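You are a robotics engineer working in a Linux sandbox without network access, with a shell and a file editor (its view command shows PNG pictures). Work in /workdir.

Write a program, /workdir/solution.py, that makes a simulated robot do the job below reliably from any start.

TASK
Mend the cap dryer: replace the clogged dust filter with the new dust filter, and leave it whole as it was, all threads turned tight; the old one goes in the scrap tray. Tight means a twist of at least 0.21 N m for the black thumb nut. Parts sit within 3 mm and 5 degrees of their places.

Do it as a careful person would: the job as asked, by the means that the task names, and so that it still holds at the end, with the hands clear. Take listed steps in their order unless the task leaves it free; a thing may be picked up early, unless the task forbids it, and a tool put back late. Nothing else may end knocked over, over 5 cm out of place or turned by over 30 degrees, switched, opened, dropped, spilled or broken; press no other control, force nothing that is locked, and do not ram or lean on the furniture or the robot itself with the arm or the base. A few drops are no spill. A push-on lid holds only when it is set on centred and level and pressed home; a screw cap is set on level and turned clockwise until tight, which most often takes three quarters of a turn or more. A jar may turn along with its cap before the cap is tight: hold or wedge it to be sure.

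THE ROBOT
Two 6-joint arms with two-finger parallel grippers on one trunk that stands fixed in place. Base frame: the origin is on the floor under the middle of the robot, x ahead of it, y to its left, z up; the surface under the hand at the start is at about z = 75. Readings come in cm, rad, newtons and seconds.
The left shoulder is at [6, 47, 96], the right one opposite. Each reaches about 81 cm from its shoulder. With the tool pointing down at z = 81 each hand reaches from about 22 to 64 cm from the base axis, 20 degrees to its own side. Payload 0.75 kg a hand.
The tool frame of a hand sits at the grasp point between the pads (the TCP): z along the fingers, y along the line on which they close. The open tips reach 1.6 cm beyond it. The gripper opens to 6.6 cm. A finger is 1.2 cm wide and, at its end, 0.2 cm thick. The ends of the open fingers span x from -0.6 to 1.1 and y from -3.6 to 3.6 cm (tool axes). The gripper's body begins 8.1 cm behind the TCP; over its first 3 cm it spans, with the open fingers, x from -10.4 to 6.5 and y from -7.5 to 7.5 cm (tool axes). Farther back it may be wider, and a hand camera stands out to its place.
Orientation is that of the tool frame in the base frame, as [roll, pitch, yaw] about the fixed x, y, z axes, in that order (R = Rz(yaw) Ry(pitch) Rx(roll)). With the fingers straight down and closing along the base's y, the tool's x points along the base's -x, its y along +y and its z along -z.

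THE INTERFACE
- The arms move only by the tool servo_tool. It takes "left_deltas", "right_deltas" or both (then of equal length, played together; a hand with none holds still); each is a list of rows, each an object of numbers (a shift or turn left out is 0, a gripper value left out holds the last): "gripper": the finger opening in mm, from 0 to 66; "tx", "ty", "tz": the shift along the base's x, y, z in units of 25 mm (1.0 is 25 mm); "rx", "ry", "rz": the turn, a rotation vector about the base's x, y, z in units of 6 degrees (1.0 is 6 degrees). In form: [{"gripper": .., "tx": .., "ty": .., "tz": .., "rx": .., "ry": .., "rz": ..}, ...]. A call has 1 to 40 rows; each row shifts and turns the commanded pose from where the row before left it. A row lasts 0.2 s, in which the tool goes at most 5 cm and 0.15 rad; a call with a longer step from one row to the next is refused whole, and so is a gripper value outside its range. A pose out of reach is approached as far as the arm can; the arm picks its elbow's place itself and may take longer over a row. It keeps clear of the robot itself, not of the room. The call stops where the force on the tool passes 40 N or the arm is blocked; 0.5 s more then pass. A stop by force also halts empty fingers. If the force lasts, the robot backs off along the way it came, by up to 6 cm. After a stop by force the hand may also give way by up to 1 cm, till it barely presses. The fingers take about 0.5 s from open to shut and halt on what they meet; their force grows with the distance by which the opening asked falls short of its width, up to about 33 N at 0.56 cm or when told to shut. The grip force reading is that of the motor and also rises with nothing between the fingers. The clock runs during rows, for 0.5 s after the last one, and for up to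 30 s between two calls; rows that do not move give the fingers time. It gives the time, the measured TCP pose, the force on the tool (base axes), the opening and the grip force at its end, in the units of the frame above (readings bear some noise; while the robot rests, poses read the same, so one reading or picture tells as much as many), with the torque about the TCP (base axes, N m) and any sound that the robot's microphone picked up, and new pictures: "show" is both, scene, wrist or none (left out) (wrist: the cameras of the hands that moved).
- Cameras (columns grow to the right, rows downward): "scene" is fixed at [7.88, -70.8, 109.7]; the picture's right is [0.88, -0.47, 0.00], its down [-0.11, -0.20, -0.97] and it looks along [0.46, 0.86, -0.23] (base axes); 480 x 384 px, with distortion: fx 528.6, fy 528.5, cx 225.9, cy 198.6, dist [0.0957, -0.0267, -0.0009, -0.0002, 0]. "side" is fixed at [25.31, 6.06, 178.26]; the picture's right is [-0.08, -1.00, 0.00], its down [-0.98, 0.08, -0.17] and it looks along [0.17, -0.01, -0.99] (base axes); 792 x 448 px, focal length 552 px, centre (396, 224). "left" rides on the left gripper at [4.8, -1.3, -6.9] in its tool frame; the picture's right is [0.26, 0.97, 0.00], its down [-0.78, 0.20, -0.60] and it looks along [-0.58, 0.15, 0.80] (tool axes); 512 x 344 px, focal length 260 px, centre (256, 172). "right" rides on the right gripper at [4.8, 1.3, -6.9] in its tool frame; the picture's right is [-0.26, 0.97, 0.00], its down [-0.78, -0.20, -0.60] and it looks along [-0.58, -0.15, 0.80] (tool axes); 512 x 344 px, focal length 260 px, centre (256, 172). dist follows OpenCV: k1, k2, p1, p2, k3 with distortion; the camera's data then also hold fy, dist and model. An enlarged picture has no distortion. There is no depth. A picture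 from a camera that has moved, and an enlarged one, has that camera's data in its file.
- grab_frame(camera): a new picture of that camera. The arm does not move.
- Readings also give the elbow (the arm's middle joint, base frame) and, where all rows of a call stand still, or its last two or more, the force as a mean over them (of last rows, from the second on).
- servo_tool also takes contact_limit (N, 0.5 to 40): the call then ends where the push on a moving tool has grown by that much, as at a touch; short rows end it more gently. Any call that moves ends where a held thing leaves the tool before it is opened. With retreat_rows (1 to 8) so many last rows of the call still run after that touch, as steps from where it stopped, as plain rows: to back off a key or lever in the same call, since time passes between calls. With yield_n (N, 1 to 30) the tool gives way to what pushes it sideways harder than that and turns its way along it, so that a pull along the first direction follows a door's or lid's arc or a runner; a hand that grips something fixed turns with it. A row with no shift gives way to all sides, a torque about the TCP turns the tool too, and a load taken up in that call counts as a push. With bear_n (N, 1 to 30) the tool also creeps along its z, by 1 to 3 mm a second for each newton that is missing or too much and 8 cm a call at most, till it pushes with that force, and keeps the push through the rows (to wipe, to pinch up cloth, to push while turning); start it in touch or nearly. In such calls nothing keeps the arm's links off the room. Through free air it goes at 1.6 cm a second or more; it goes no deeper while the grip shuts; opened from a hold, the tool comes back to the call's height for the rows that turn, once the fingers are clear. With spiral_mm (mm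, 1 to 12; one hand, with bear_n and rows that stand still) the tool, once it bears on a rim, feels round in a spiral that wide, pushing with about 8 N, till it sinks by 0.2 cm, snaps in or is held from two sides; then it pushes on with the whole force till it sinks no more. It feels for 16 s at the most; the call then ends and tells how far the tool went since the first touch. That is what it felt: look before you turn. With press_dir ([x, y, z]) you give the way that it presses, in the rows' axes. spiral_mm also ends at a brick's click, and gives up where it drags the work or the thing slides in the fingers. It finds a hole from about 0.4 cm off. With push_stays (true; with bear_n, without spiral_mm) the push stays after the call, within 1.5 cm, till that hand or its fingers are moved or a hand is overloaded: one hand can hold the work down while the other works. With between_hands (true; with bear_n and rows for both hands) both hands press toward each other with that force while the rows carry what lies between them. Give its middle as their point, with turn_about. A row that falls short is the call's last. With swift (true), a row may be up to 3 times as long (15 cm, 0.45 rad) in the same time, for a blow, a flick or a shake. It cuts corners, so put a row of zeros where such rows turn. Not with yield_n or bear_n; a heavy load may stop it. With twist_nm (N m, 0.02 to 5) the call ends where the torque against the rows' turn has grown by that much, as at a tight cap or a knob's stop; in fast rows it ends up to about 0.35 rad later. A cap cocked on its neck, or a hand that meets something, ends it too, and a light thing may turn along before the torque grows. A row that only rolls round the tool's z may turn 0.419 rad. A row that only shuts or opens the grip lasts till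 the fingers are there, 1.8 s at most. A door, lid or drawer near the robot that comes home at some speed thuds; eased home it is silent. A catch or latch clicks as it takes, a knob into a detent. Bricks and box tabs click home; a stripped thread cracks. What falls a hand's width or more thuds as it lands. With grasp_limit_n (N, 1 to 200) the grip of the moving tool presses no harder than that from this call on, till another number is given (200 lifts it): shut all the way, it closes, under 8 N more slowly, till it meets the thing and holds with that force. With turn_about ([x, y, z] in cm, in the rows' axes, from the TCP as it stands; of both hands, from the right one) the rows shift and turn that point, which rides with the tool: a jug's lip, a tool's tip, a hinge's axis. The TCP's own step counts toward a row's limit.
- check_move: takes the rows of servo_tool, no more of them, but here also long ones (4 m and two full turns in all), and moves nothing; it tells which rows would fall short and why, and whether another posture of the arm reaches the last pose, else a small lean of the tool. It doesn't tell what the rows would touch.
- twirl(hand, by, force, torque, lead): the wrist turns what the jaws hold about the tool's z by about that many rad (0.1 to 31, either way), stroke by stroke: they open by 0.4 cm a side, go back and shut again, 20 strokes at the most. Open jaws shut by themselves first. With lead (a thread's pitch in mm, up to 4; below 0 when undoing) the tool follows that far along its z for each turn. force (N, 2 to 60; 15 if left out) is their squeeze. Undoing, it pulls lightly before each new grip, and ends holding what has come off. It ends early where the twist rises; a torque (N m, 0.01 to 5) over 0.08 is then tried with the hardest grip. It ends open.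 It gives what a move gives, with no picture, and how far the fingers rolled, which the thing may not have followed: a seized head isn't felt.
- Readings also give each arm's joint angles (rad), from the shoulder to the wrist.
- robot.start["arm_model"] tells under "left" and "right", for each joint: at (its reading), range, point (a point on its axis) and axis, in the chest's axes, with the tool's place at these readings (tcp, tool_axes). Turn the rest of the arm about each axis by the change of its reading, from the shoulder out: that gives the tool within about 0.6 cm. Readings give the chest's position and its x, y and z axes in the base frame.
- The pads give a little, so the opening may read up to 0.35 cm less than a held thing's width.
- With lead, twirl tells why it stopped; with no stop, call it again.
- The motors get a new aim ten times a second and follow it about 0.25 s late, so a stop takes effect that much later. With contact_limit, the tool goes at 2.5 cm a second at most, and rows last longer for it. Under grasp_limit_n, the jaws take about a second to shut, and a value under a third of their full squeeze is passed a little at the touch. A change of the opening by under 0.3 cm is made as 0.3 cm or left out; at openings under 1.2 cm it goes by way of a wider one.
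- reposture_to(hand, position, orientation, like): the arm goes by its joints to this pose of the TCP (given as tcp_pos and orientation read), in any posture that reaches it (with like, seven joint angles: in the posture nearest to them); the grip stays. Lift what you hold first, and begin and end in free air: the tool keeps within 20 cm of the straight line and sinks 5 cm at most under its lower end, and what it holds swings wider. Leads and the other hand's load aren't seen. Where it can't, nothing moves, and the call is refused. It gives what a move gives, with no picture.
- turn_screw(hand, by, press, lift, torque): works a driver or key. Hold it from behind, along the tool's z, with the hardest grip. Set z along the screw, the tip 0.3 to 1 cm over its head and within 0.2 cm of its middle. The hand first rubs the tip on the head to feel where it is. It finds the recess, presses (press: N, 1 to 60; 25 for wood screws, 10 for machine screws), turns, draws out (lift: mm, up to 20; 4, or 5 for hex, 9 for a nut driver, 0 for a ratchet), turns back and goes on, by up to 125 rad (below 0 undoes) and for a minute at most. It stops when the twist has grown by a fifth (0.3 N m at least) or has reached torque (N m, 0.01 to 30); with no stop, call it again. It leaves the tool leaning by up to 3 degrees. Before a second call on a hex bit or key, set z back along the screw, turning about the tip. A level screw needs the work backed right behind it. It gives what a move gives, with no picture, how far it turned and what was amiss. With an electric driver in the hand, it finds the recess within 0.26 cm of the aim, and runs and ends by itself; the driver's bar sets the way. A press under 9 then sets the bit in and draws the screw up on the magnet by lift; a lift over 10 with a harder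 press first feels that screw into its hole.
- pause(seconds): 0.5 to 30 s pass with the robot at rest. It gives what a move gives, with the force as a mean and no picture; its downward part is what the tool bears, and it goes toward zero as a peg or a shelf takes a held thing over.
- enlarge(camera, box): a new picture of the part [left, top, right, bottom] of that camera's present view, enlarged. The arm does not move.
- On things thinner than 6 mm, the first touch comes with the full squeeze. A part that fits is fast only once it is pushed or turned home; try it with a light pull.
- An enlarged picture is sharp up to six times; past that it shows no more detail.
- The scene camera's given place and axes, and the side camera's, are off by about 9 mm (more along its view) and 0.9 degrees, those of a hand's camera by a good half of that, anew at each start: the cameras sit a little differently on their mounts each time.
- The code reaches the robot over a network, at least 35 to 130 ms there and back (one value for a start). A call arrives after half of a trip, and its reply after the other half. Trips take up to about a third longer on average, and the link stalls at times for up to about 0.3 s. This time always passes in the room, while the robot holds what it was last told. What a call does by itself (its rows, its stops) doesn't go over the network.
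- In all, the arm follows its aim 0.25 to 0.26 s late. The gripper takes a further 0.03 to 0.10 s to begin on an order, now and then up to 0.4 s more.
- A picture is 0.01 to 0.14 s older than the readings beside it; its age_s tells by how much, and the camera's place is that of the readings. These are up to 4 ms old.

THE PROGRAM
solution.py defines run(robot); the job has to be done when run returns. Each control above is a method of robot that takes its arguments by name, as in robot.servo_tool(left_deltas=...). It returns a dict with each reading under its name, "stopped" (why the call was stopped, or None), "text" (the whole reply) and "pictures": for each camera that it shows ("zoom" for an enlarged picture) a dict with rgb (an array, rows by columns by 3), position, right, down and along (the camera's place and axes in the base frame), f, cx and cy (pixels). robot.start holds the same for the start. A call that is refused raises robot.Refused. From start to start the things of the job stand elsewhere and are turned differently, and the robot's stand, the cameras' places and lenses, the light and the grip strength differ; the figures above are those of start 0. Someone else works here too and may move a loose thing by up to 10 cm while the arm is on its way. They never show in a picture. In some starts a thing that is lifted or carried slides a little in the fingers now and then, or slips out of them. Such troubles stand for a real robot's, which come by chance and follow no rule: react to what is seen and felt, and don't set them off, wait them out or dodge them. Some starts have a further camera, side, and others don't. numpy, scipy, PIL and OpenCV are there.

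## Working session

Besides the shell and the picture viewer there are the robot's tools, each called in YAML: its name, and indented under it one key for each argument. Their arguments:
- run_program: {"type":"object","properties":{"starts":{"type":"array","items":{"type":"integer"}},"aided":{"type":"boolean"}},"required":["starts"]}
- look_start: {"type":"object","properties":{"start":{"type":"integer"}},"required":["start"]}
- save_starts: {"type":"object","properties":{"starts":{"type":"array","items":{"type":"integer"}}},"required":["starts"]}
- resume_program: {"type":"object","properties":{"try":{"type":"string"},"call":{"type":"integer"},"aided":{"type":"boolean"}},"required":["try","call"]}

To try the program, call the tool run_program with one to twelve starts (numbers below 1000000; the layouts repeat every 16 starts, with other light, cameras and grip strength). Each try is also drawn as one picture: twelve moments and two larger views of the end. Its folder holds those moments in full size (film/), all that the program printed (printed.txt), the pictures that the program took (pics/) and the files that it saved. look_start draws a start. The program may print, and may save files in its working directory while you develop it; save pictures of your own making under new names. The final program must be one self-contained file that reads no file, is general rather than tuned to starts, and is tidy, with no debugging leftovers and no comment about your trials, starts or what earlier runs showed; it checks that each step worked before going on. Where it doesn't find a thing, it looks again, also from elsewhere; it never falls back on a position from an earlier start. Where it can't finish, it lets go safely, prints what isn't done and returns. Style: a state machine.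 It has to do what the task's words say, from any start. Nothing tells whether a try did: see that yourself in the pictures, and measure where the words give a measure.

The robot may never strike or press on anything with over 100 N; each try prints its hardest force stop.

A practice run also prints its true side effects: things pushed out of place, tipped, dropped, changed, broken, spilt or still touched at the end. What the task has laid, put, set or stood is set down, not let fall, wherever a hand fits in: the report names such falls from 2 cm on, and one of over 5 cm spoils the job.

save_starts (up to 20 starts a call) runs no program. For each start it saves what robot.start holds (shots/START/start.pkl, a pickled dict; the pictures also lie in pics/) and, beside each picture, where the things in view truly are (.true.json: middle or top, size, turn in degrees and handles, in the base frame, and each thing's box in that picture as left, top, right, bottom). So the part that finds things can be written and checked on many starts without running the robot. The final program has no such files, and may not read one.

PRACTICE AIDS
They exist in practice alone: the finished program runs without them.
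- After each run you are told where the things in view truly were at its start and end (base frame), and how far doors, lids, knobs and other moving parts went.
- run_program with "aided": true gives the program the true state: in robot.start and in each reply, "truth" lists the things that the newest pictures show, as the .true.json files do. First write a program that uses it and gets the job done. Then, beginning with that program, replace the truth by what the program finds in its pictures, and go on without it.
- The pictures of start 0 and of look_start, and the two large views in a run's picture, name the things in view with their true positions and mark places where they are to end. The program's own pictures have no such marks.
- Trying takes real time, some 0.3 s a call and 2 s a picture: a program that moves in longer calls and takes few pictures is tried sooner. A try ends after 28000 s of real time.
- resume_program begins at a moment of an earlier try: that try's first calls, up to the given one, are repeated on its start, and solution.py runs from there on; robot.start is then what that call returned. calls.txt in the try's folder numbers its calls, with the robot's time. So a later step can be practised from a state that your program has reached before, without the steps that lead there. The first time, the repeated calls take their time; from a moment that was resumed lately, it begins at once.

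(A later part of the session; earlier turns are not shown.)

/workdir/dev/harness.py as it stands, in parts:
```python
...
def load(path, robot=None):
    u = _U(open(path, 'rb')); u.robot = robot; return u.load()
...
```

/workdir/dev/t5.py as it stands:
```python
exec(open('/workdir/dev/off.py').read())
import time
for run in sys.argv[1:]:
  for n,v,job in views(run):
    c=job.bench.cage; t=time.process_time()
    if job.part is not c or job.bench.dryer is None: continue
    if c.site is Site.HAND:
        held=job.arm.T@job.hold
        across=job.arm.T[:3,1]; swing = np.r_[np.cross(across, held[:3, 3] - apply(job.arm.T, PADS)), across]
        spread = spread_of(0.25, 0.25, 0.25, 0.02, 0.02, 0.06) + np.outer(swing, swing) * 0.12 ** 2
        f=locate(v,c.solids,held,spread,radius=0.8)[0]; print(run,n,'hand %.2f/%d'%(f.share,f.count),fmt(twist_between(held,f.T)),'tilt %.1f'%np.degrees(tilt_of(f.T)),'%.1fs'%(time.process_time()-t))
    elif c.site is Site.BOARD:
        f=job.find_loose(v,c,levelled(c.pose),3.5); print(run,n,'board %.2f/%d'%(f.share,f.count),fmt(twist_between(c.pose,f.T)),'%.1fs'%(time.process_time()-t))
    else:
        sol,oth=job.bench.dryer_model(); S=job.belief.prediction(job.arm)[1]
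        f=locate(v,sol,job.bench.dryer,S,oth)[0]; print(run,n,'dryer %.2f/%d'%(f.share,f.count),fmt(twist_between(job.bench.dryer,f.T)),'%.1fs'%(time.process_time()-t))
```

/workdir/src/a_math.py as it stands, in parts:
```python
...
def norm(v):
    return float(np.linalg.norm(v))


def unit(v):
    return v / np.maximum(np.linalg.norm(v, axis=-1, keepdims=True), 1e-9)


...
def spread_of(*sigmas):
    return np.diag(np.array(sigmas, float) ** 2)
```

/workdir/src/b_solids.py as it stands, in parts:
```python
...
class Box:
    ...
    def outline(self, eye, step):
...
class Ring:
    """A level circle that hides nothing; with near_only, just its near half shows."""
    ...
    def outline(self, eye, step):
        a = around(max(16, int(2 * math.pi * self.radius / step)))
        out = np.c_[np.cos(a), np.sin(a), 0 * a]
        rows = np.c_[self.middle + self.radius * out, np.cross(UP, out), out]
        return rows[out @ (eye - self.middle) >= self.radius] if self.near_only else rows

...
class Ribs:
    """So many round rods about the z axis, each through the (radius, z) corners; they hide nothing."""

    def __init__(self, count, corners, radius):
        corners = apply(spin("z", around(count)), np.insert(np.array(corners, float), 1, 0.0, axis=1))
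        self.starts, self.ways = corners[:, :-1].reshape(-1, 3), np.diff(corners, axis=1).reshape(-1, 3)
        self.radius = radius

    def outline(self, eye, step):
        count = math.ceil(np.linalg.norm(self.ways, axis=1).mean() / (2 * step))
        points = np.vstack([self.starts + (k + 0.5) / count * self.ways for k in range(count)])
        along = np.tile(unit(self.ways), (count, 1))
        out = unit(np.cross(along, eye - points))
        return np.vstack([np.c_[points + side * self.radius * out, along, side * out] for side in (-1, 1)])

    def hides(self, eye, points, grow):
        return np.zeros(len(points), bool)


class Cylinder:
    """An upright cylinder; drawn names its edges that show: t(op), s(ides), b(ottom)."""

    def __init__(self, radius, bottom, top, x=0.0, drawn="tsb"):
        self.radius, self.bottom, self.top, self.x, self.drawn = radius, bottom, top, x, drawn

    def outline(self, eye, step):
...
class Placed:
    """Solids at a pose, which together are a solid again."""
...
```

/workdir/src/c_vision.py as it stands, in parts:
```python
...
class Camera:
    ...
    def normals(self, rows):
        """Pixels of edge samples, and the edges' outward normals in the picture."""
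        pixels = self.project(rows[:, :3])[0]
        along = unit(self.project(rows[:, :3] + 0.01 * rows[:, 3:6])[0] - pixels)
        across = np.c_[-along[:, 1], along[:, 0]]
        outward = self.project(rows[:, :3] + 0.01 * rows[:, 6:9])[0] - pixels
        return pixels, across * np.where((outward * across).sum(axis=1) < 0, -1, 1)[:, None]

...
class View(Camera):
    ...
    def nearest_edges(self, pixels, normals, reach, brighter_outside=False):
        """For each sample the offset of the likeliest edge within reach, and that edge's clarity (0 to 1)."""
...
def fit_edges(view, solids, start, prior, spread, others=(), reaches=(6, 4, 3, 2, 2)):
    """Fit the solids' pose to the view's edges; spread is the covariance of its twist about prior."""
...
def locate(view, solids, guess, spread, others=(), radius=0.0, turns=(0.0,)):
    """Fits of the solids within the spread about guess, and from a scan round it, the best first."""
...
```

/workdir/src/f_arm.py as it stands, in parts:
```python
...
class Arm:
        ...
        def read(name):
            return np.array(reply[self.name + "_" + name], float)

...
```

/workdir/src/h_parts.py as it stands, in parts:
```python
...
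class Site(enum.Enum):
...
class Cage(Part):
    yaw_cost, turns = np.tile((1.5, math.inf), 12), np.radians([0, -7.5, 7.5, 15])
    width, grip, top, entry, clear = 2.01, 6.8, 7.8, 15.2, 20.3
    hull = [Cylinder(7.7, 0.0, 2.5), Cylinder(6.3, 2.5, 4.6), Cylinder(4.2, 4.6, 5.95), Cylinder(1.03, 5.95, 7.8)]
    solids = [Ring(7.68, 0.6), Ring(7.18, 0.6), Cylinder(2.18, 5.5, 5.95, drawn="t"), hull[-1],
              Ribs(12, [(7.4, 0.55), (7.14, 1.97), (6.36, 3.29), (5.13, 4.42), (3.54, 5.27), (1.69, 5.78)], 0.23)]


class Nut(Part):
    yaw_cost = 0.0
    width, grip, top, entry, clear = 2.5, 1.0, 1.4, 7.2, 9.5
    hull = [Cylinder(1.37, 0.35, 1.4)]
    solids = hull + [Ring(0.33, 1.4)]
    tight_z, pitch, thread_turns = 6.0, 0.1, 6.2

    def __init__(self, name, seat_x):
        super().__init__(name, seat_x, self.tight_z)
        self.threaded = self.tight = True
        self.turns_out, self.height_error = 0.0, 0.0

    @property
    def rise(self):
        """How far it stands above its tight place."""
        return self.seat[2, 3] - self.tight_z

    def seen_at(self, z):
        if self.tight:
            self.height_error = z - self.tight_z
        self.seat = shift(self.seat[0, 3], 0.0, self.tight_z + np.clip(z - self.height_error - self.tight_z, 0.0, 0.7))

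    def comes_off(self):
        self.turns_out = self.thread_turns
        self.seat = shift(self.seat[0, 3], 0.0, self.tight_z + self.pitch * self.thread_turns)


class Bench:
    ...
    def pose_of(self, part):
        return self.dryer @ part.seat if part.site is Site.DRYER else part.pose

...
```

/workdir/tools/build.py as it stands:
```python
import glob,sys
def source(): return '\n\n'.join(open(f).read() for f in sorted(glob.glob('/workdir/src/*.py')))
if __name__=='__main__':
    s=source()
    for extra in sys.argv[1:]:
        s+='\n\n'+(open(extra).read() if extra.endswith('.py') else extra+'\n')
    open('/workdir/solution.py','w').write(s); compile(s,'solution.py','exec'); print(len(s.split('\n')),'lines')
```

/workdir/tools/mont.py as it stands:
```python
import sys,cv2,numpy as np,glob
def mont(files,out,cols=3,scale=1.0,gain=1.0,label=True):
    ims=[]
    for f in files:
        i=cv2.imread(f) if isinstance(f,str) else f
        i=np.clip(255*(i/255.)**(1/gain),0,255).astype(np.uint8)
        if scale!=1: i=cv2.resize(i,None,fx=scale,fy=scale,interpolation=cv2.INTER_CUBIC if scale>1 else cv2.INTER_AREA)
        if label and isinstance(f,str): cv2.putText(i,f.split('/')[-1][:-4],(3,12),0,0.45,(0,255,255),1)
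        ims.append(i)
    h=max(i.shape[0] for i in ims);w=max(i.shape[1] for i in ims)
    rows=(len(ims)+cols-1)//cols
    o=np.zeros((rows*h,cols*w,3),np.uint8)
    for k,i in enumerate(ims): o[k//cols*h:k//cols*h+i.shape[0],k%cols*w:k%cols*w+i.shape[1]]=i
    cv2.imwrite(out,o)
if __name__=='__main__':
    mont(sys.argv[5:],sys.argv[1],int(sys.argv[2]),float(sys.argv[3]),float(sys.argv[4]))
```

View /workdir/v/m.png

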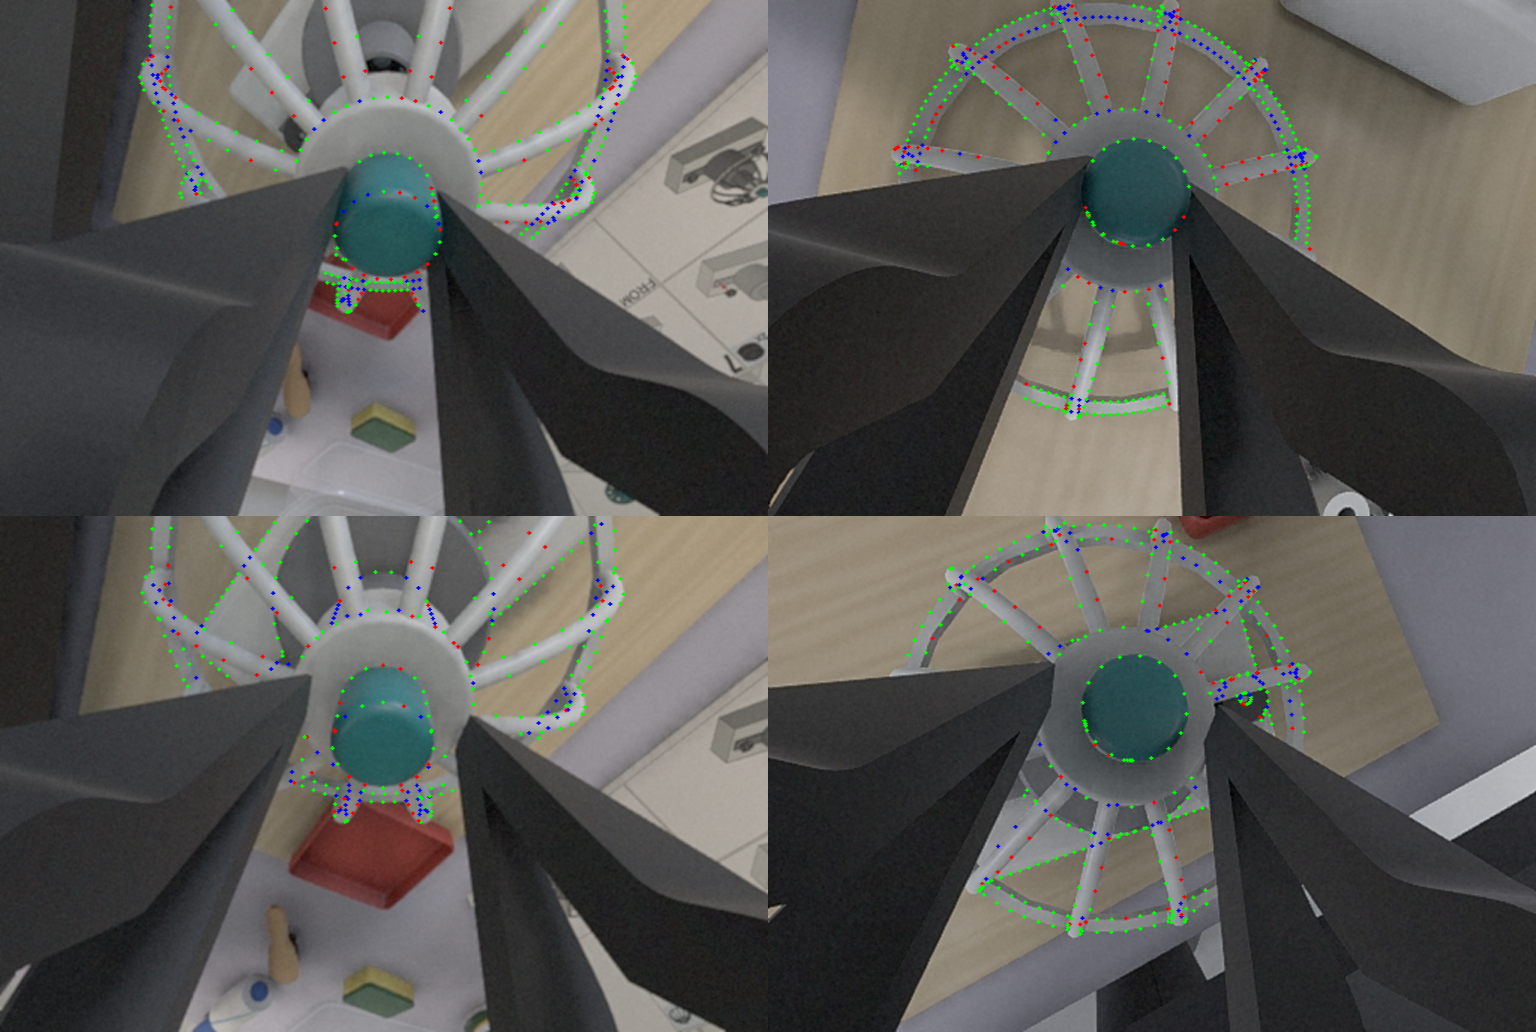

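```bash
cd /workdir; python3 - <<'EOF'
p='src/b_solids.py'; s=open(p).read()
s=s.replace('''each through the (radius, z) corners; they hide nothing."""''','''each through the (radius, z) corners."""''')
s=s.replace('''for side in (-1, 1)])

    def hides(self, eye, points, grow):
        return np.zeros(len(points), bool)
''','''for side in (-1, 1)])

    def hides(self, eye, points, grow):
        depth, rays, starts = np.linalg.norm(points - eye, axis=1), unit(points - eye), self.starts - eye
        start_depth, way_depth = rays @ starts.T, rays @ self.ways.T
        a = (self.ways ** 2).sum(axis=1) - way_depth ** 2
        b = (starts * self.ways).sum(axis=1) - start_depth * way_depth
        share = np.clip(-b / np.maximum(a, 1e-9), 0, 1)
        apart = (starts ** 2).sum(axis=1) - start_depth ** 2 + share * (2 * b + share * a)
        nearer = start_depth + share * way_depth < depth[:, None] + self.radius
        return ((apart < (self.radius + grow) ** 2) & nearer).any(axis=1)
''')
open(p,'w').write(s)
EOF
cat > dev/ribfit.py <<'EOF'
exec(open('/workdir/dev/off.py').read())
data=[]
for run,ns in (('033_start4',(25,34,41,49,54,62)),('033_start3',(39,47,53,58,66)),('030_start3',(46,53,71))):
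    for n in ns:
        v,job=load(f'/workdir/runs/{run}/v{n:04d}.pkl'); c=job.bench.cage
        T=job.arm.T@job.hold if c.site is Site.HAND else job.bench.pose_of(c)
        f=locate(v,c.solids,T,spread_of(.3,.3,.3,.02,.02,.03),radius=1.5)[0]; data.append([v,f.T])
def model(p,N):
    a=np.linspace(0,p['a1'],N+1)
    return [Ring(p['ro'],p['zo']),Ring(p['ri'],p['zi']),Cylinder(p['hr'],p['hz']-.45,p['hz'],drawn='t'),Cylinder(p['kr'],p['hz'],p['kz']),Ribs(12,np.c_[p['R']*np.cos(a),p['z0']+p['H']*np.sin(a)],p['r'])]
def score(p,N,refit=False):
    m=model(p,N); out=[]
    for d in data:
        v,T=d
        if refit: d[1]=T=fit_edges(v,m,T,T,spread_of(.2,.2,.2,.02,.02,.02),(),(3,2)).T
        rows=v.outline(Placed(m,T)); px,nm=v.normals(rows); off,cl=v.nearest_edges(px,nm,2)
        out.append([np.mean(np.exp(-(off/.8)**2)*np.minimum(cl/.3,1)),np.mean((abs(off)<1)&(cl>.2))])
    return np.array(out)
for N in (5,6):
    p=dict(ro=7.68,zo=.6,ri=7.18,zi=.6,hr=2.18,hz=5.95,kr=1.03,kz=7.8,R=7.4,z0=.55,H=5.37,a1=1.34,r=.23)
    for it in range(5):
        best=score(p,N,True)[:,0].mean()
        for k in p:
            for sg in (1,-1):
                st=sg*dict(r=.01,a1=.03,kr=.015,hr=.02).get(k,.05)
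                while True:
                    q=dict(p); q[k]+=st; s=score(q,N)[:,0].mean()
                    if s<=best: break
                    p,best=q,s
    print(N,best,{k:round(x,2) for k,x in p.items()},score(p,N,True)[:,1])
    a=np.linspace(0,p['a1'],N+1); print(np.c_[p['R']*np.cos(a),p['z0']+p['H']*np.sin(a)].round(2).tolist())
EOF
time python3 dev/ribfit.py
```

```text
5 0.6570989249785735 {'ro': 7.68, 'zo': 0.6, 'ri': 7.23, 'zi': 0.6, 'hr': 2.18, 'hz': 5.95, 'kr': 1.04, 'kz': 7.75, 'R': 7.4, 'z0': 0.55, 'H': 5.37, 'a1': 1.34, 'r': 0.26} [0.78 0.78 0.72 0.71 0.7  0.8  0.85 0.88 0.85 0.78 0.92 0.66 0.68 0.81]
[[7.4, 0.55], [7.14, 1.97], [6.36, 3.29], [5.13, 4.42], [3.54, 5.27], [1.69, 5.78]]
6 0.6674375245853673 {'ro': 7.68, 'zo': 0.6, 'ri': 7.23, 'zi': 0.6, 'hr': 2.18, 'hz': 6.0, 'kr': 1.06, 'kz': 7.7, 'R': 7.4, 'z0': 0.55, 'H': 5.37, 'a1': 1.34, 'r': 0.26} [0.81 0.75 0.74 0.7  0.74 0.78 0.84 0.89 0.87 0.83 0.91 0.67 0.6  0.81]
[[7.4, 0.55], [7.22, 1.74], [6.67, 2.87], [5.8, 3.88], [4.64, 4.73], [3.25, 5.38], [1.69, 5.78]]
real	0m53.017s
user	0m51.787s
sys	0m1.788s
```

```bash
cd /workdir; python3 - <<'EOF'
p='src/h_parts.py'; s=open(p).read()
a=s.index('    solids = [Ring(7.68, 0.6)'); b=s.index('class Nut')
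s=s[:a]+'''    solids = [Ring(7.68, 0.6), Ring(7.23, 0.6), Cylinder(2.18, 5.5, 5.97, drawn="t"), hull[-1],
              Ribs(12, zip((7.4, 7.22, 6.67, 5.8, 4.64, 3.25, 1.69), (0.55, 1.74, 2.87, 3.88, 4.73, 5.38, 5.78)), 0.26)]


'''+s[b:]
s=s.replace("Cylinder(1.03, 5.95, 7.8)]","Cylinder(1.04, 5.95, 7.75)]")
open(p,'w').write(s)
p='src/b_solids.py'; s=open(p).read()
s=s.replace("np.insert(np.array(corners, float), 1, 0.0, axis=1))","[(r, 0.0, z) for r, z in corners])")
open(p,'w').write(s)
EOF
python3 dev/t5.py 033_start4 033_start3; python3 tools/build.py dev/harness.py "STOP=lambda j: j.troubles>3"
```

```text
033_start4 15 dryer 0.71/322 [-0.14 -0.18  0.02] [0.  0.2 0.3] 1.1s
033_start4 25 dryer 0.77/370 [ 0.42 -0.39 -0.14] [-0.5 -0.6  0.8] 0.8s
033_start4 30 dryer 0.80/182 [-0.14  0.16  0.04] [-0.   0.2 -0.2] 0.7s
033_start4 34 dryer 0.73/240 [-0.08 -0.03  0.02] [-0.   0.3  0. ] 1.0s
033_start4 37 dryer 0.73/231 [ 0.02  0.01 -0.01] [0.1 0.  0.1] 0.8s
033_start4 41 dryer 0.71/207 [-0.01 -0.03 -0.03] [ 0.1  0.  -0.1] 0.7s
033_start4 49 hand 0.69/230 [-0.01 -0.08 -0.02] [-0.1  0.2 -0.2] tilt 0.6 0.7s
033_start4 54 hand 0.73/240 [-0.   -0.01 -0.06] [ 0.2  0.  -0.2] tilt 0.1 0.8s
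033_start4 62 board 0.80/320 [-0.16  0.02 -0.05] [ 0.2  0.  -0.1] 1.6s
033_start3 29 dryer 0.71/309 [-0.73 -0.04 -0.14] [-0.7  0.9 -1.1] 0.8s
033_start3 33 dryer 0.74/343 [ 1.8   1.45 -0.09] [ 2.2 -1.6  1.3] 0.9s
033_start3 36 dryer 0.91/31 [ 0.59  0.74 -0.55] [ 1.  -0.3  0.4] 0.3s
033_start3 39 dryer 0.82/322 [-0.04 -0.33  0.09] [-0.3  0.  -0.3] 0.7s
033_start3 42 dryer 0.83/298 [-0.04  0.04 -0.08] [ 0.1  0.1 -0.1] 0.6s
033_start3 47 dryer 0.87/312 [-0.01 -0.05 -0.  ] [-0. -0. -0.] 0.6s
033_start3 53 hand 0.85/349 [-0.03 -0.03  0.01] [0.  0.1 0.2] tilt 0.1 0.6s
033_start3 58 hand 0.82/336 [-0.03 -0.12 -0.35] [-0.7  0.1 -1.1] tilt 1.0 0.6s
033_start3 66 board 0.91/332 [-0.04  0.08 -0.06] [ 0.7  0.1 -1.2] 1.2s
1995 lines
```

run_program:
  starts: [4,3]
  aided: true

```text
start 4: the program ran to its end; ended at 2065 s after 1068 calls; force stops 0; side effects: none; picture: runs/034_start4/film.png
truly, at the start (base frame, cm): dryer base middle [34.0, 10.4, 81.5], turned -103.0 degrees; dust filter middle [29.4, 32.5, 77.0], turned 156.0 degrees; air hood middle [34.0, 10.4, 88.0], turned -103.0 degrees; dome cage middle [34.0, 10.4, 93.1], turned -103.0 degrees; black thumb nut middle [35.9, 18.4, 82.5], turned -103.0 degrees; black thumb nut middle [32.2, 2.4, 82.5], turned -103.0 degrees; dryer scrap top [46.4, -11.9, 76.2], turned -90.0 degrees; cap dryer board middle [36.6, 12.6, 75.4], turned -90.0 degrees; scrap tray middle [46.4, -11.9, 77.0], turned -90.0 degrees; cap dryer leaflet middle [70.8, 7.0, 88.3], turned -91.0 degrees; box lid middle [51.3, 60.8, 85.0], turned -88.0 degrees
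truly, at the end (base frame, cm): dryer base middle [31.6, 12.8, 81.5], turned -102.0 degrees; dust filter middle [31.7, 12.8, 82.5], turned -125.0 degrees; air hood middle [31.7, 12.7, 88.0], turned -102.0 degrees; dome cage middle [31.8, 12.6, 93.1], turned -102.0 degrees; black thumb nut middle [33.3, 20.8, 82.5], turned -146.0 degrees; black thumb nut middle [30.0, 4.8, 82.5], turned -49.0 degrees; clogged dust filter middle [46.7, -11.4, 77.4], turned 163.0 degrees; dryer scrap top [46.5, -11.8, 76.2], turned -90.0 degrees; lint roller roll middle [47.2, -50.7, 77.6], turned to 0.0 degrees (shut 0.0, open 360.0); cap brush middle [45.9, -32.8, 76.6], turned -62.0 degrees; box lid middle [51.3, 60.8, 85.0], turned -88.0 degrees; lint roller middle [46.5, -55.8, 77.6], turned 82.0 degrees; baseball cap middle [54.4, 60.4, 82.4], its own corners [[41.5, 68.4, 78.8], [41.5, 54.1, 77.7], [62.3, 53.0, 81.0], [62.0, 66.6, 83.2]], 71% lying open; baseball cap middle [52.2, 61.4, 79.9], its own corners [[37.3, 68.0, 76.5], [38.3, 53.0, 76.3], [59.3, 53.8, 76.5], [65.0, 70.7, 81.2]], 68% lying open; storage box middle [51.3, 60.8, 80.0], turned -88.0 degrees
truly, parts that move: lint roller roll turns from 0 (shut) to 360 (open) degrees: 0 at the start, 0 to 0 on the way, 0 at the end
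    wrench () 0.3869849302463071
    wrench () 0.3389587934743443
1067 t=2057 real=1709 FINISH  
The new dust filter is in, the dryer is whole with both nuts tight, and the old filter is in the tray.

start 3: the program ran to its end; ended at 2332 s after 1194 calls; force stops 0; side effects: none; picture: runs/034_start3/film.png
truly, at the start (base frame, cm): dryer base middle [36.7, -8.9, 81.5], turned -98.0 degrees; dust filter middle [36.0, 21.9, 77.0], turned 78.0 degrees; air hood middle [36.7, -8.9, 88.0], turned -98.0 degrees; dome cage middle [36.7, -8.9, 93.1], turned -98.0 degrees; black thumb nut middle [37.8, -0.8, 82.5], turned -98.0 degrees; black thumb nut middle [35.5, -17.0, 82.5], turned -98.0 degrees; dryer scrap top [53.5, -27.2, 76.2], turned -89.0 degrees; cap dryer board middle [43.1, -2.8, 75.4], turned -89.0 degrees; scrap tray middle [53.5, -27.2, 77.0], turned -89.0 degrees; cap brush middle [50.9, -47.8, 76.6], turned -62.0 degrees; cap dryer leaflet middle [76.0, 1.5, 88.3], turned -84.0 degrees
truly, at the end (base frame, cm): dryer base middle [35.9, -11.8, 81.5], turned -119.0 degrees; dust filter middle [35.9, -11.8, 82.5], turned -15.0 degrees; air hood middle [35.9, -11.9, 88.0], turned -119.0 degrees; dome cage middle [35.8, -12.1, 93.1], turned -120.0 degrees; black thumb nut middle [39.9, -4.6, 82.5], turned -58.0 degrees; black thumb nut middle [31.9, -19.0, 82.5], turned 176.0 degrees; clogged dust filter middle [53.3, -27.3, 77.4], turned -127.0 degrees; dryer scrap top [53.4, -27.7, 76.2], turned -89.0 degrees; box lid middle [56.3, 45.8, 85.0], turned -88.0 degrees; baseball cap middle [59.4, 45.5, 82.4], its own corners [[46.5, 53.4, 78.8], [46.5, 39.1, 77.7], [67.3, 38.0, 81.0], [67.0, 51.6, 83.2]], 71% lying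 open; baseball cap middle [57.2, 46.4, 79.9], its own corners [[42.3, 53.0, 76.5], [43.3, 38.0, 76.3], [64.3, 38.8, 76.5], [70.0, 55.7, 81.2]], 68% lying open; cap brush middle [50.9, -47.8, 76.6], turned -62.0 degrees; baseball cap middle [56.9, 46.4, 79.6], its own corners [[43.3, 53.6, 75.6], [43.9, 38.2, 75.6], [64.7, 40.3, 76.4], [64.8, 53.9, 76.6]], 70% lying open; storage box middle [56.3, 45.8, 80.0], turned -88.0 degrees; scrap tray middle [53.4, -27.7, 77.0], turned -89.0 degrees
truly, parts that move: lint roller roll turns from 0 (shut) to 360 (open) degrees: 0 at the start, 0 to 0 on the way, 0 at the end
    wrench () 0.27668823761304817
    wrench () 0.3867286495695079
    wrench () 0.35067284751903227
1115 t=2185 real=1834 RECOVER dome cage !!!!!! stopped in row 5 (left hand): the force on the tool changed by as much as was asked; the commanded pose now lies on the row's line, as far along as the t
1124 t=2200 real=1849 RECOVER dome cage !!!!!! stopped in row 5 (left hand): the force on the tool changed by as much as was asked; the commanded pose now lies on the row's line, as far along as the t
1134 t=2216 real=1863 RECOVER dome cage !!!!!! stopped in row 5 (left hand): the force on the tool changed by as much as was asked; the commanded pose now lies on the row's line, as far along as the t
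1193 t=2326 real=1952 FINISH  
The new dust filter is in, the dryer is whole with both nuts tight, and the old filter is in the tray.
```

View /workdir/runs/034_start4/film.png

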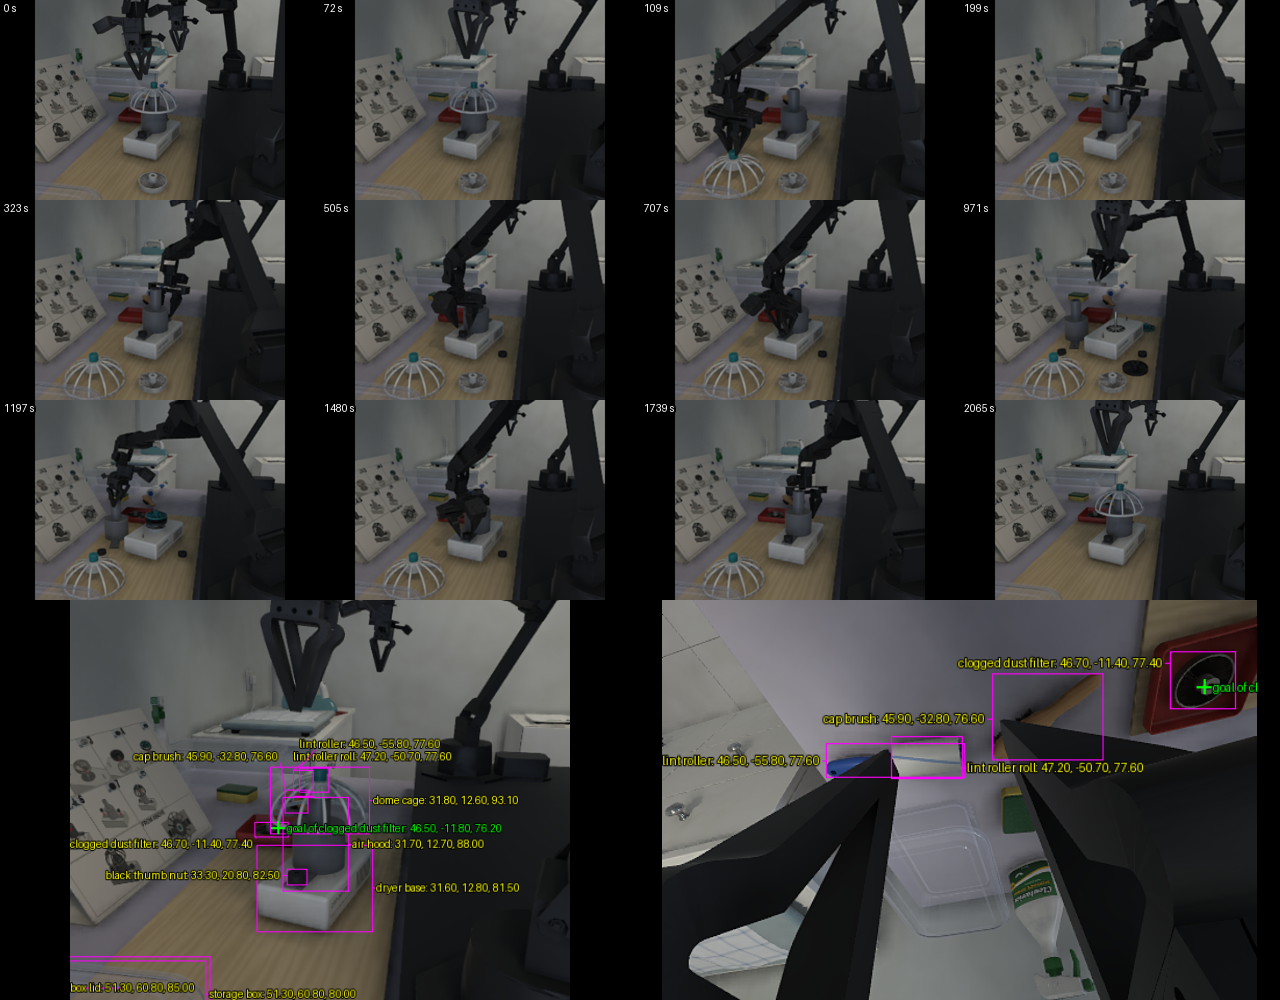

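```bash
cd /workdir; grep -E "wind|strokes|wrench|UNSCREW|SCREW|TIGHTEN|! call|hangs" runs/034_start4/log.txt | cut -c1-170
```

```text
62 t=117 real=91 UNSCREW first thumb nut 
    strokes left lean 8 sweep 1.05
    wind [-0.4 40.   3. ] out 0.13 rise 0.00 nut-axis [0.06 0.05 0.17] [0.01 0.06 0.09] true [32.0, 2.4, 82.5] -46.0 
    wind [-1.05] out 0.43 rise 0.00 nut-axis [-0.03 -0.02  0.05] [-0.03 -0.02  0.05] true [31.9, 2.4, 82.5] 62.0 
    wind [-1.05] out 0.72 rise 0.00 nut-axis [-0.1  -0.11  0.38] [ 0.    0.05 -0.05] true [31.8, 2.4, 82.6] 150.0 
    wind [-1.05] out 1.02 rise 0.00 nut-axis [ 0.1  -0.01 -0.21] [-0.03  0.04  0.11] true [31.8, 2.4, 82.6] -118.0 
    wind [-1.05] out 1.31 rise 0.02 nut-axis [-0.15  0.07  0.21] [ 0.16 -0.11 -0.3 ] true [31.7, 2.4, 82.6] -13.0 
    wind [-1.05] out 1.61 rise 0.05 nut-axis [ 0.22 -0.26 -0.18] [ 0.01 -0.03 -0.07] true [31.4, 2.4, 82.7] 103.0 
    wind [-1.05] out 1.90 rise 0.05 nut-axis [ 0.04 -0.12 -0.01] [-0.1   0.01 -0.01] true [31.2, 2.4, 82.7] -166.0 
    wind [-1.05] out 2.20 rise 0.10 nut-axis [-0.14  0.05  0.26] [ 0.06 -0.03 -0.11] true [31.2, 2.4, 82.7] -76.0 
    wind [-1.05] out 2.49 rise 0.11 nut-axis [ 0.13  0.   -0.03] [ 0.01 -0.03 -0.05] true [31.2, 2.4, 82.7] 14.0 
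    wind [-1.05] out 2.79 rise 0.16 nut-axis [ 0.09  0.09 -0.13] [ 0.06  0.04 -0.12] true [31.2, 2.4, 82.8] 103.0 
    wind [-1.05] out 3.09 rise 0.16 nut-axis [ 0.04  0.01 -0.18] [-0.01 -0.06 -0.05] true [31.2, 2.4, 82.8] -163.0 
    wind [-1.05] out 3.38 rise 0.19 nut-axis [-0.01 -0.01 -0.05] [-0.01 -0.01 -0.05] true [31.2, 2.4, 82.8] -73.0 
    wind [-1.05] out 3.68 rise 0.23 nut-axis [-0.05  0.01  0.22] [-0.05  0.    0.01] true [31.3, 2.4, 82.8] 31.0 
    wind [-1.05] out 3.97 rise 0.26 nut-axis [ 0.08 -0.01 -0.03] [ 0.08 -0.01 -0.03] true [31.3, 2.4, 82.9] 149.0 
    wind [-1.05] out 4.27 rise 0.28 nut-axis [ 0.1  -0.02  0.04] [-0.07 -0.    0.06] true [31.2, 2.4, 82.9] -122.0 
    wind [-1.05] out 4.56 rise 0.30 nut-axis [-0.12 -0.03  0.12] [ 0.13 -0.07 -0.17] true [31.4, 2.3, 82.9] -32.0 
    wind [-1.05] out 4.86 rise 0.31 nut-axis [ 0.36 -0.12 -0.03] [-0.19  0.04  0.09] true [31.3, 2.3, 82.9] 59.0 
    wind [-1.05] out 5.15 rise 0.35 nut-axis [-0.18 -0.01  0.35] [ 0.   -0.04 -0.07] true [31.4, 2.2, 83.0] 149.0 
    wind [-1.05] out 5.45 rise 0.35 nut-axis [ 0.   -0.07  0.12] [-0.07  0.   -0.17] true [31.4, 2.2, 83.0] -123.0 
    wind [-1.05] out 5.74 rise 0.39 nut-axis [ 0.04 -0.01 -0.07] [ 0.04 -0.01 -0.07] true [31.4, 2.2, 83.0] -31.0 
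    wind [-0.85] out 5.97 rise 0.39 nut-axis [ 0.05  0.05 -0.03] [-0.02  0.05  0.07] true [31.2, 2.3, 83.0] 54.0 
    wind [-0.85] out 6.21 rise 0.45 nut-axis [ 0.02 -0.08  0.17] [-0.03 -0.02  0.04] true [31.1, 2.3, 83.1] 143.0 
    wind [-0.85] out 6.44 rise 0.48 nut-axis [-0.02 -0.1   0.02] [-0.01 -0.02 -0.  ] true [30.9, 2.3, 83.1] -127.0 
    wind [-0.85] out 6.67 rise 0.48 nut-axis [ 0.02 -0.19  0.02] [ 0.03 -0.05 -0.01] true [30.9, 2.3, 83.1] -37.0 
    wind [-0.85] out 6.90 rise 0.48 nut-axis [ 0.09  0.02 -0.14] [-0.17  0.04 -0.11] true [31.1, 2.2, 83.1] 15.0 
241 t=480 real=414 UNSCREW second thumb nut 
    strokes left lean 11 sweep 1.47
    wind [-0.4 40.   3. ] out 0.13 rise 0.00 nut-axis [ 0.04 -0.12 -0.06] [-0.04  0.17 -0.19] true [35.8, 17.9, 82.5] -45.0 
    wind [-1.47] out 0.56 rise 0.00 nut-axis [-0.05  0.23 -0.28] [ 0.07 -0.07 -0.01] true [35.8, 17.9, 82.6] 111.0 
    wind [-1.47] out 0.99 rise 0.01 nut-axis [-0.2   0.07 -0.15] [-0.01  0.06 -0.  ] true [35.8, 17.9, 82.6] -88.0 
    wind [-1.47] out 1.42 rise 0.05 nut-axis [-0.01  0.09  0.  ] [-0.01  0.09  0.  ] true [35.9, 17.9, 82.6] 73.0 
    wind [-1.47] out 1.85 rise 0.09 nut-axis [-0.04  0.14 -0.09] [0.03 0.05 0.02] true [35.9, 17.9, 82.7] -132.0 
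    wind [-1.47] out 2.28 rise 0.14 nut-axis [-0.09  0.1   0.04] [-0.01  0.01  0.11] true [35.9, 17.9, 82.7] 32.0 
    wind [-1.47] out 2.70 rise 0.19 nut-axis [ 0.02 -0.05  0.18] [-0.02  0.03 -0.11] true [35.8, 18.0, 82.8] -174.0 
    wind [-1.47] out 3.13 rise 0.23 nut-axis [-0.01 -0.03  0.03] [-0.01 -0.03  0.03] true [35.7, 18.0, 82.8] -4.0 
    wind [-1.47] out 3.56 rise 0.29 nut-axis [-0.08 -0.03  0.03] [-0.08 -0.03  0.03] true [35.7, 18.1, 82.9] 148.0 
    wind [-1.47] out 3.99 rise 0.31 nut-axis [-0.1   0.06 -0.05] [-0.    0.03 -0.02] true [35.7, 18.1, 82.9] -40.0 
    wind [-1.47] out 4.42 rise 0.36 nut-axis [0.04 0.09 0.06] [0.04 0.09 0.06] true [35.8, 18.0, 83.0] 126.0 
    wind [-1.47] out 4.85 rise 0.44 nut-axis [-0.    0.17  0.08] [-0.   -0.05  0.09] true [35.6, 18.1, 83.0] -83.0 
    wind [-1.47] out 5.28 rise 0.44 nut-axis [-0.05  0.04  0.01] [-0.05  0.04  0.01] true [35.7, 18.1, 83.0] 85.0 
    wind [-1.47] out 5.70 rise 0.47 nut-axis [-0.08  0.12 -0.06] [-0.06 -0.   -0.09] true [35.6, 18.2, 83.1] -131.0 
    wind [-0.85] out 5.94 rise 0.54 nut-axis [ 0.04 -0.08  0.03] [ 0.04 -0.08  0.03] true [35.6, 18.2, 83.1] -43.0 
    wind [-0.85] out 6.17 rise 0.52 nut-axis [-0.11 -0.04 -0.18] [-0.07  0.01  0.02] true [35.6, 18.2, 83.1] 45.0 
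    wind [-0.85] out 6.40 rise 0.53 nut-axis [-0.08 -0.05 -0.04] [-0.08 -0.05 -0.04] true [35.6, 18.1, 83.1] 133.0 
    wind [-0.85] out 6.63 rise 0.51 nut-axis [-0.11 -0.05 -0.1 ] [ 0.1  -0.08  0.12] true [35.7, 18.1, 83.1] -143.0 
    wind [-0.85] out 6.87 rise 0.52 nut-axis [0.04 0.02 0.02] [0.04 0.02 0.02] true [35.6, 18.1, 83.1] -55.0 
    ! call 577 stopped in row 8 (left hand): it sank and bears again, or is held from two sides; the commanded pose is now the measured one []
    ! call 619 stopped in row 8 (left hand): it sank and bears again, or is held from two sides; the commanded pose is now the measured one []
    ! call 656 stopped in row 8 (left hand): it sank and bears again, or is held from two sides; the commanded pose is now the measured one []
698 t=1302 real=1080 SCREW second thumb nut 
    strokes left lean 11 sweep 1.47
    wind [0.85] out 5.97 rise 0.45 nut-axis [ 0.13 -0.25  0.12] [-0.02  0.03 -0.09] true [35.7, 18.2, 83.1] 165.0 
    wind [1.47] out 5.54 rise 0.46 nut-axis [ 0.04  0.18 -0.03] [-0.04 -0.12  0.08] true [35.6, 18.3, 83.0] 18.0 
    wind [1.47] out 5.11 rise 0.42 nut-axis [-0.09  0.04 -0.  ] [-0.03 -0.02  0.09] true [35.6, 18.3, 83.0] -151.0 
    wind [1.47] out 4.68 rise 0.42 nut-axis [-0.05  0.17 -0.03] [0.02 0.01 0.06] true [35.5, 18.3, 82.9] 64.0 
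    wind [1.47] out 4.25 rise 0.37 nut-axis [-0.13  0.08  0.06] [-0.06 -0.05 -0.05] true [35.3, 18.4, 82.9] -107.0 
    wind [1.47] out 3.83 rise 0.31 nut-axis [-0.13  0.15 -0.19] [ 0.03 -0.01  0.06] true [35.2, 18.5, 82.9] 109.0 
    wind [1.47] out 3.40 rise 0.30 nut-axis [0.01 0.12 0.14] [ 0.08 -0.22  0.25] true [35.1, 18.5, 82.8] -60.0 
    wind [1.47] out 2.97 rise 0.24 nut-axis [-0.12  0.02  0.19] [-0.07 -0.14  0.09] true [35.0, 18.6, 82.8] 154.0 
    wind [1.47] out 2.54 rise 0.20 nut-axis [-0.17  0.18  0.03] [ 0.15 -0.19  0.16] true [34.6, 18.8, 82.7] -18.0 
    wind [1.47] out 2.11 rise 0.16 nut-axis [-0.1   0.4   0.13] [0.06 0.04 0.06] true [34.4, 18.9, 82.7] -180.0 
    wind [1.47] out 1.68 rise 0.11 nut-axis [0.01 0.18 0.  ] [ 0.08 -0.02  0.08] true [34.1, 19.0, 82.6] 29.0 
    wind [1.47] out 1.25 rise 0.07 nut-axis [-0.01  0.11  0.06] [-0.05 -0.08  0.02] true [34.0, 19.1, 82.6] -113.0 
    wind [1.47] out 0.83 rise 0.06 nut-axis [-0.05  0.09  0.03] [ 0.02 -0.05 -0.02] true [33.8, 19.2, 82.5] 75.0 
    wind [1.47] out 0.40 rise 0.00 nut-axis [0.06 0.18 0.02] [-0.04 -0.03 -0.02] true [33.6, 19.3, 82.5] -86.0 
    wind [ 1.47 16.  ] out -0.03 rise 0.00 nut-axis [-0.13  0.13  0.06] [ 0.02 -0.08 -0.07] true [33.4, 19.6, 82.5] -136.0 
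    wind [ 1.47 16.  ] out -0.46 rise 0.00 nut-axis [-0.24 -0.06 -0.06] [ 0.06 -0.01 -0.02] true [33.5, 19.9, 82.5] -138.0 
    wind [ 1.47 16.  ] out -0.89 rise 0.00 nut-axis [-0.29  0.19 -0.15] [ 0.09 -0.18  0.14] true [33.3, 20.1, 82.5] -139.0 
    wind [ 1.47 16.  ] out -1.32 rise 0.00 nut-axis [-0.02  0.07  0.15] [ 0.09  0.01 -0.04] true [33.2, 20.3, 82.5] -140.0 
    ! call 810 stopped in row 19 (left hand): the torque grew by the amount asked; the commanded pose is now the measured one []
    wind [ 1.47 16.  ] out -1.32 rise 0.00 nut-axis [-0.03  0.16 -0.07] [ 0.07 -0.02  0.1 ] true [33.2, 20.6, 82.5] -141.0 stopped in row 19 (left hand): the torque grew 
811 t=1577 real=1318 TIGHTEN second thumb nut 
    wrench () 0.3869849302463071
    ! call 859 stopped in row 8 (left hand): it sank and bears again, or is held from two sides; the commanded pose is now the measured one []
864 t=1654 real=1389 SCREW first thumb nut 
    strokes left lean 11 sweep 1.05
    wind [0.85] out 5.97 rise 0.70 nut-axis [0.03 0.1  0.28] [ 0.06  0.05 -0.1 ] true [30.7, 4.5, 83.1] -89.0 
    wind [0.85] out 5.74 rise 0.70 nut-axis [ 0.08 -0.08 -0.19] [-0.13  0.17  0.08] true [30.7, 4.5, 83.1] -167.0 
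    wind [0.85] out 5.50 rise 0.70 nut-axis [-0.1  -0.08 -0.07] [-0.06 -0.05 -0.04] true [30.7, 4.5, 83.0] 109.0 
    wind [0.85] out 5.27 rise 0.70 nut-axis [ 0.07 -0.11 -0.12] [ 0.03  0.01 -0.05] true [30.7, 4.5, 83.0] 18.0 
    wind [0.85] out 5.04 rise 0.69 nut-axis [ 0.18  0.11 -0.25] [ 0.1   0.07 -0.01] true [30.6, 4.6, 83.0] -71.0 
    wind [0.85] out 4.81 rise 0.65 nut-axis [ 0.12 -0.12 -0.11] [-0.   -0.02 -0.05] true [30.6, 4.6, 83.0] -161.0 
    wind [0.85] out 4.57 rise 0.63 nut-axis [ 0.02 -0.12 -0.21] [-0.03 -0.06  0.08] true [30.6, 4.6, 82.9] 109.0 
    wind [0.85] out 4.34 rise 0.61 nut-axis [ 0.03 -0.04 -0.04] [ 0.03 -0.04 -0.04] true [30.6, 4.6, 82.9] 19.0 
    wind [0.85] out 4.11 rise 0.59 nut-axis [ 0.11 -0.06 -0.01] [ 0.08 -0.04  0.01] true [30.5, 4.6, 82.9] -71.0 
    wind [0.85] out 3.88 rise 0.57 nut-axis [ 0.06 -0.11  0.02] [-0.07  0.07 -0.  ] true [30.5, 4.6, 82.9] -162.0 
    wind [0.85] out 3.64 rise 0.51 nut-axis [ 0.02  0.07 -0.15] [ 0.04 -0.   -0.1 ] true [30.5, 4.6, 82.8] 108.0 
    wind [0.85] out 3.41 rise 0.50 nut-axis [-0.07 -0.02  0.06] [-0.07 -0.02  0.06] true [30.5, 4.6, 82.8] 19.0 
    wind [1.05] out 3.12 rise 0.49 nut-axis [-0.08 -0.15  0.05] [-0.06 -0.01  0.05] true [30.4, 4.6, 82.8] -77.0 
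    wind [1.05] out 2.82 rise 0.46 nut-axis [-0.03 -0.21 -0.06] [ 0.04  0.08 -0.06] true [30.4, 4.6, 82.8] -166.0 
    wind [1.05] out 2.53 rise 0.45 nut-axis [-0.02  0.24  0.04] [-0.13 -0.01  0.06] true [30.4, 4.6, 82.7] 103.0 
    wind [1.05] out 2.23 rise 0.41 nut-axis [ 0.13 -0.3  -0.01] [-0.07  0.13  0.07] true [30.4, 4.7, 82.7] 17.0 
    wind [1.05] out 1.94 rise 0.38 nut-axis [ 0.05  0.04 -0.09] [ 0.05  0.04 -0.09] true [30.3, 4.7, 82.7] -77.0 
    wind [1.05] out 1.64 rise 0.34 nut-axis [ 0.2  -0.12 -0.32] [ 0.02  0.01 -0.03] true [30.2, 4.7, 82.7] -166.0 
    wind [1.05] out 1.35 rise 0.32 nut-axis [ 0.06 -0.08 -0.05] [-0.15  0.06  0.1 ] true [30.3, 4.6, 82.6] 103.0 
    wind [1.05] out 1.05 rise 0.30 nut-axis [ 0.2   0.08 -0.08] [-0.09 -0.05 -0.07] true [30.3, 4.6, 82.6] 13.0 
    wind [1.05] out 0.76 rise 0.29 nut-axis [-0.03 -0.11 -0.15] [-0.    0.    0.07] true [30.2, 4.7, 82.6] -77.0 
    wind [1.05] out 0.46 rise 0.24 nut-axis [ 0.04 -0.06  0.07] [ 0.04 -0.06  0.07] true [30.2, 4.7, 82.6] -169.0 
    wind [1.05] out 0.17 rise 0.23 nut-axis [ 0.03 -0.11  0.09] [-0.01  0.09  0.04] true [30.2, 4.7, 82.5] 103.0 
    wind [1.05] out -0.13 rise 0.24 nut-axis [-0.13 -0.08 -0.04] [-0.04 -0.04  0.06] true [30.1, 4.7, 82.5] 13.0 
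    wind [1.05] out -0.43 rise 0.17 nut-axis [ 0.09 -0.04 -0.16] [-0.05 -0.01  0.08] true [30.1, 4.7, 82.5] -40.0 
    wind [ 1.05 16.  ] out -0.72 rise 0.15 nut-axis [-0.14 -0.02  0.02] [ 0.   -0.01 -0.08] true [30.1, 4.7, 82.5] -46.0 
    ! call 1003 stopped in row 5 (left hand): the torque grew by the amount asked; the commanded pose is now the measured one []
    wind [ 1.05 16.  ] out -0.72 rise 0.17 nut-axis [ 0.14 -0.14 -0.13] [-0.03  0.11  0.15] true [30.0, 4.7, 82.5] -48.0 stopped in row 5 (left hand): the torque grew by 
1004 t=1976 real=1640 TIGHTEN first thumb nut 
    wrench () 0.3389587934743443
```

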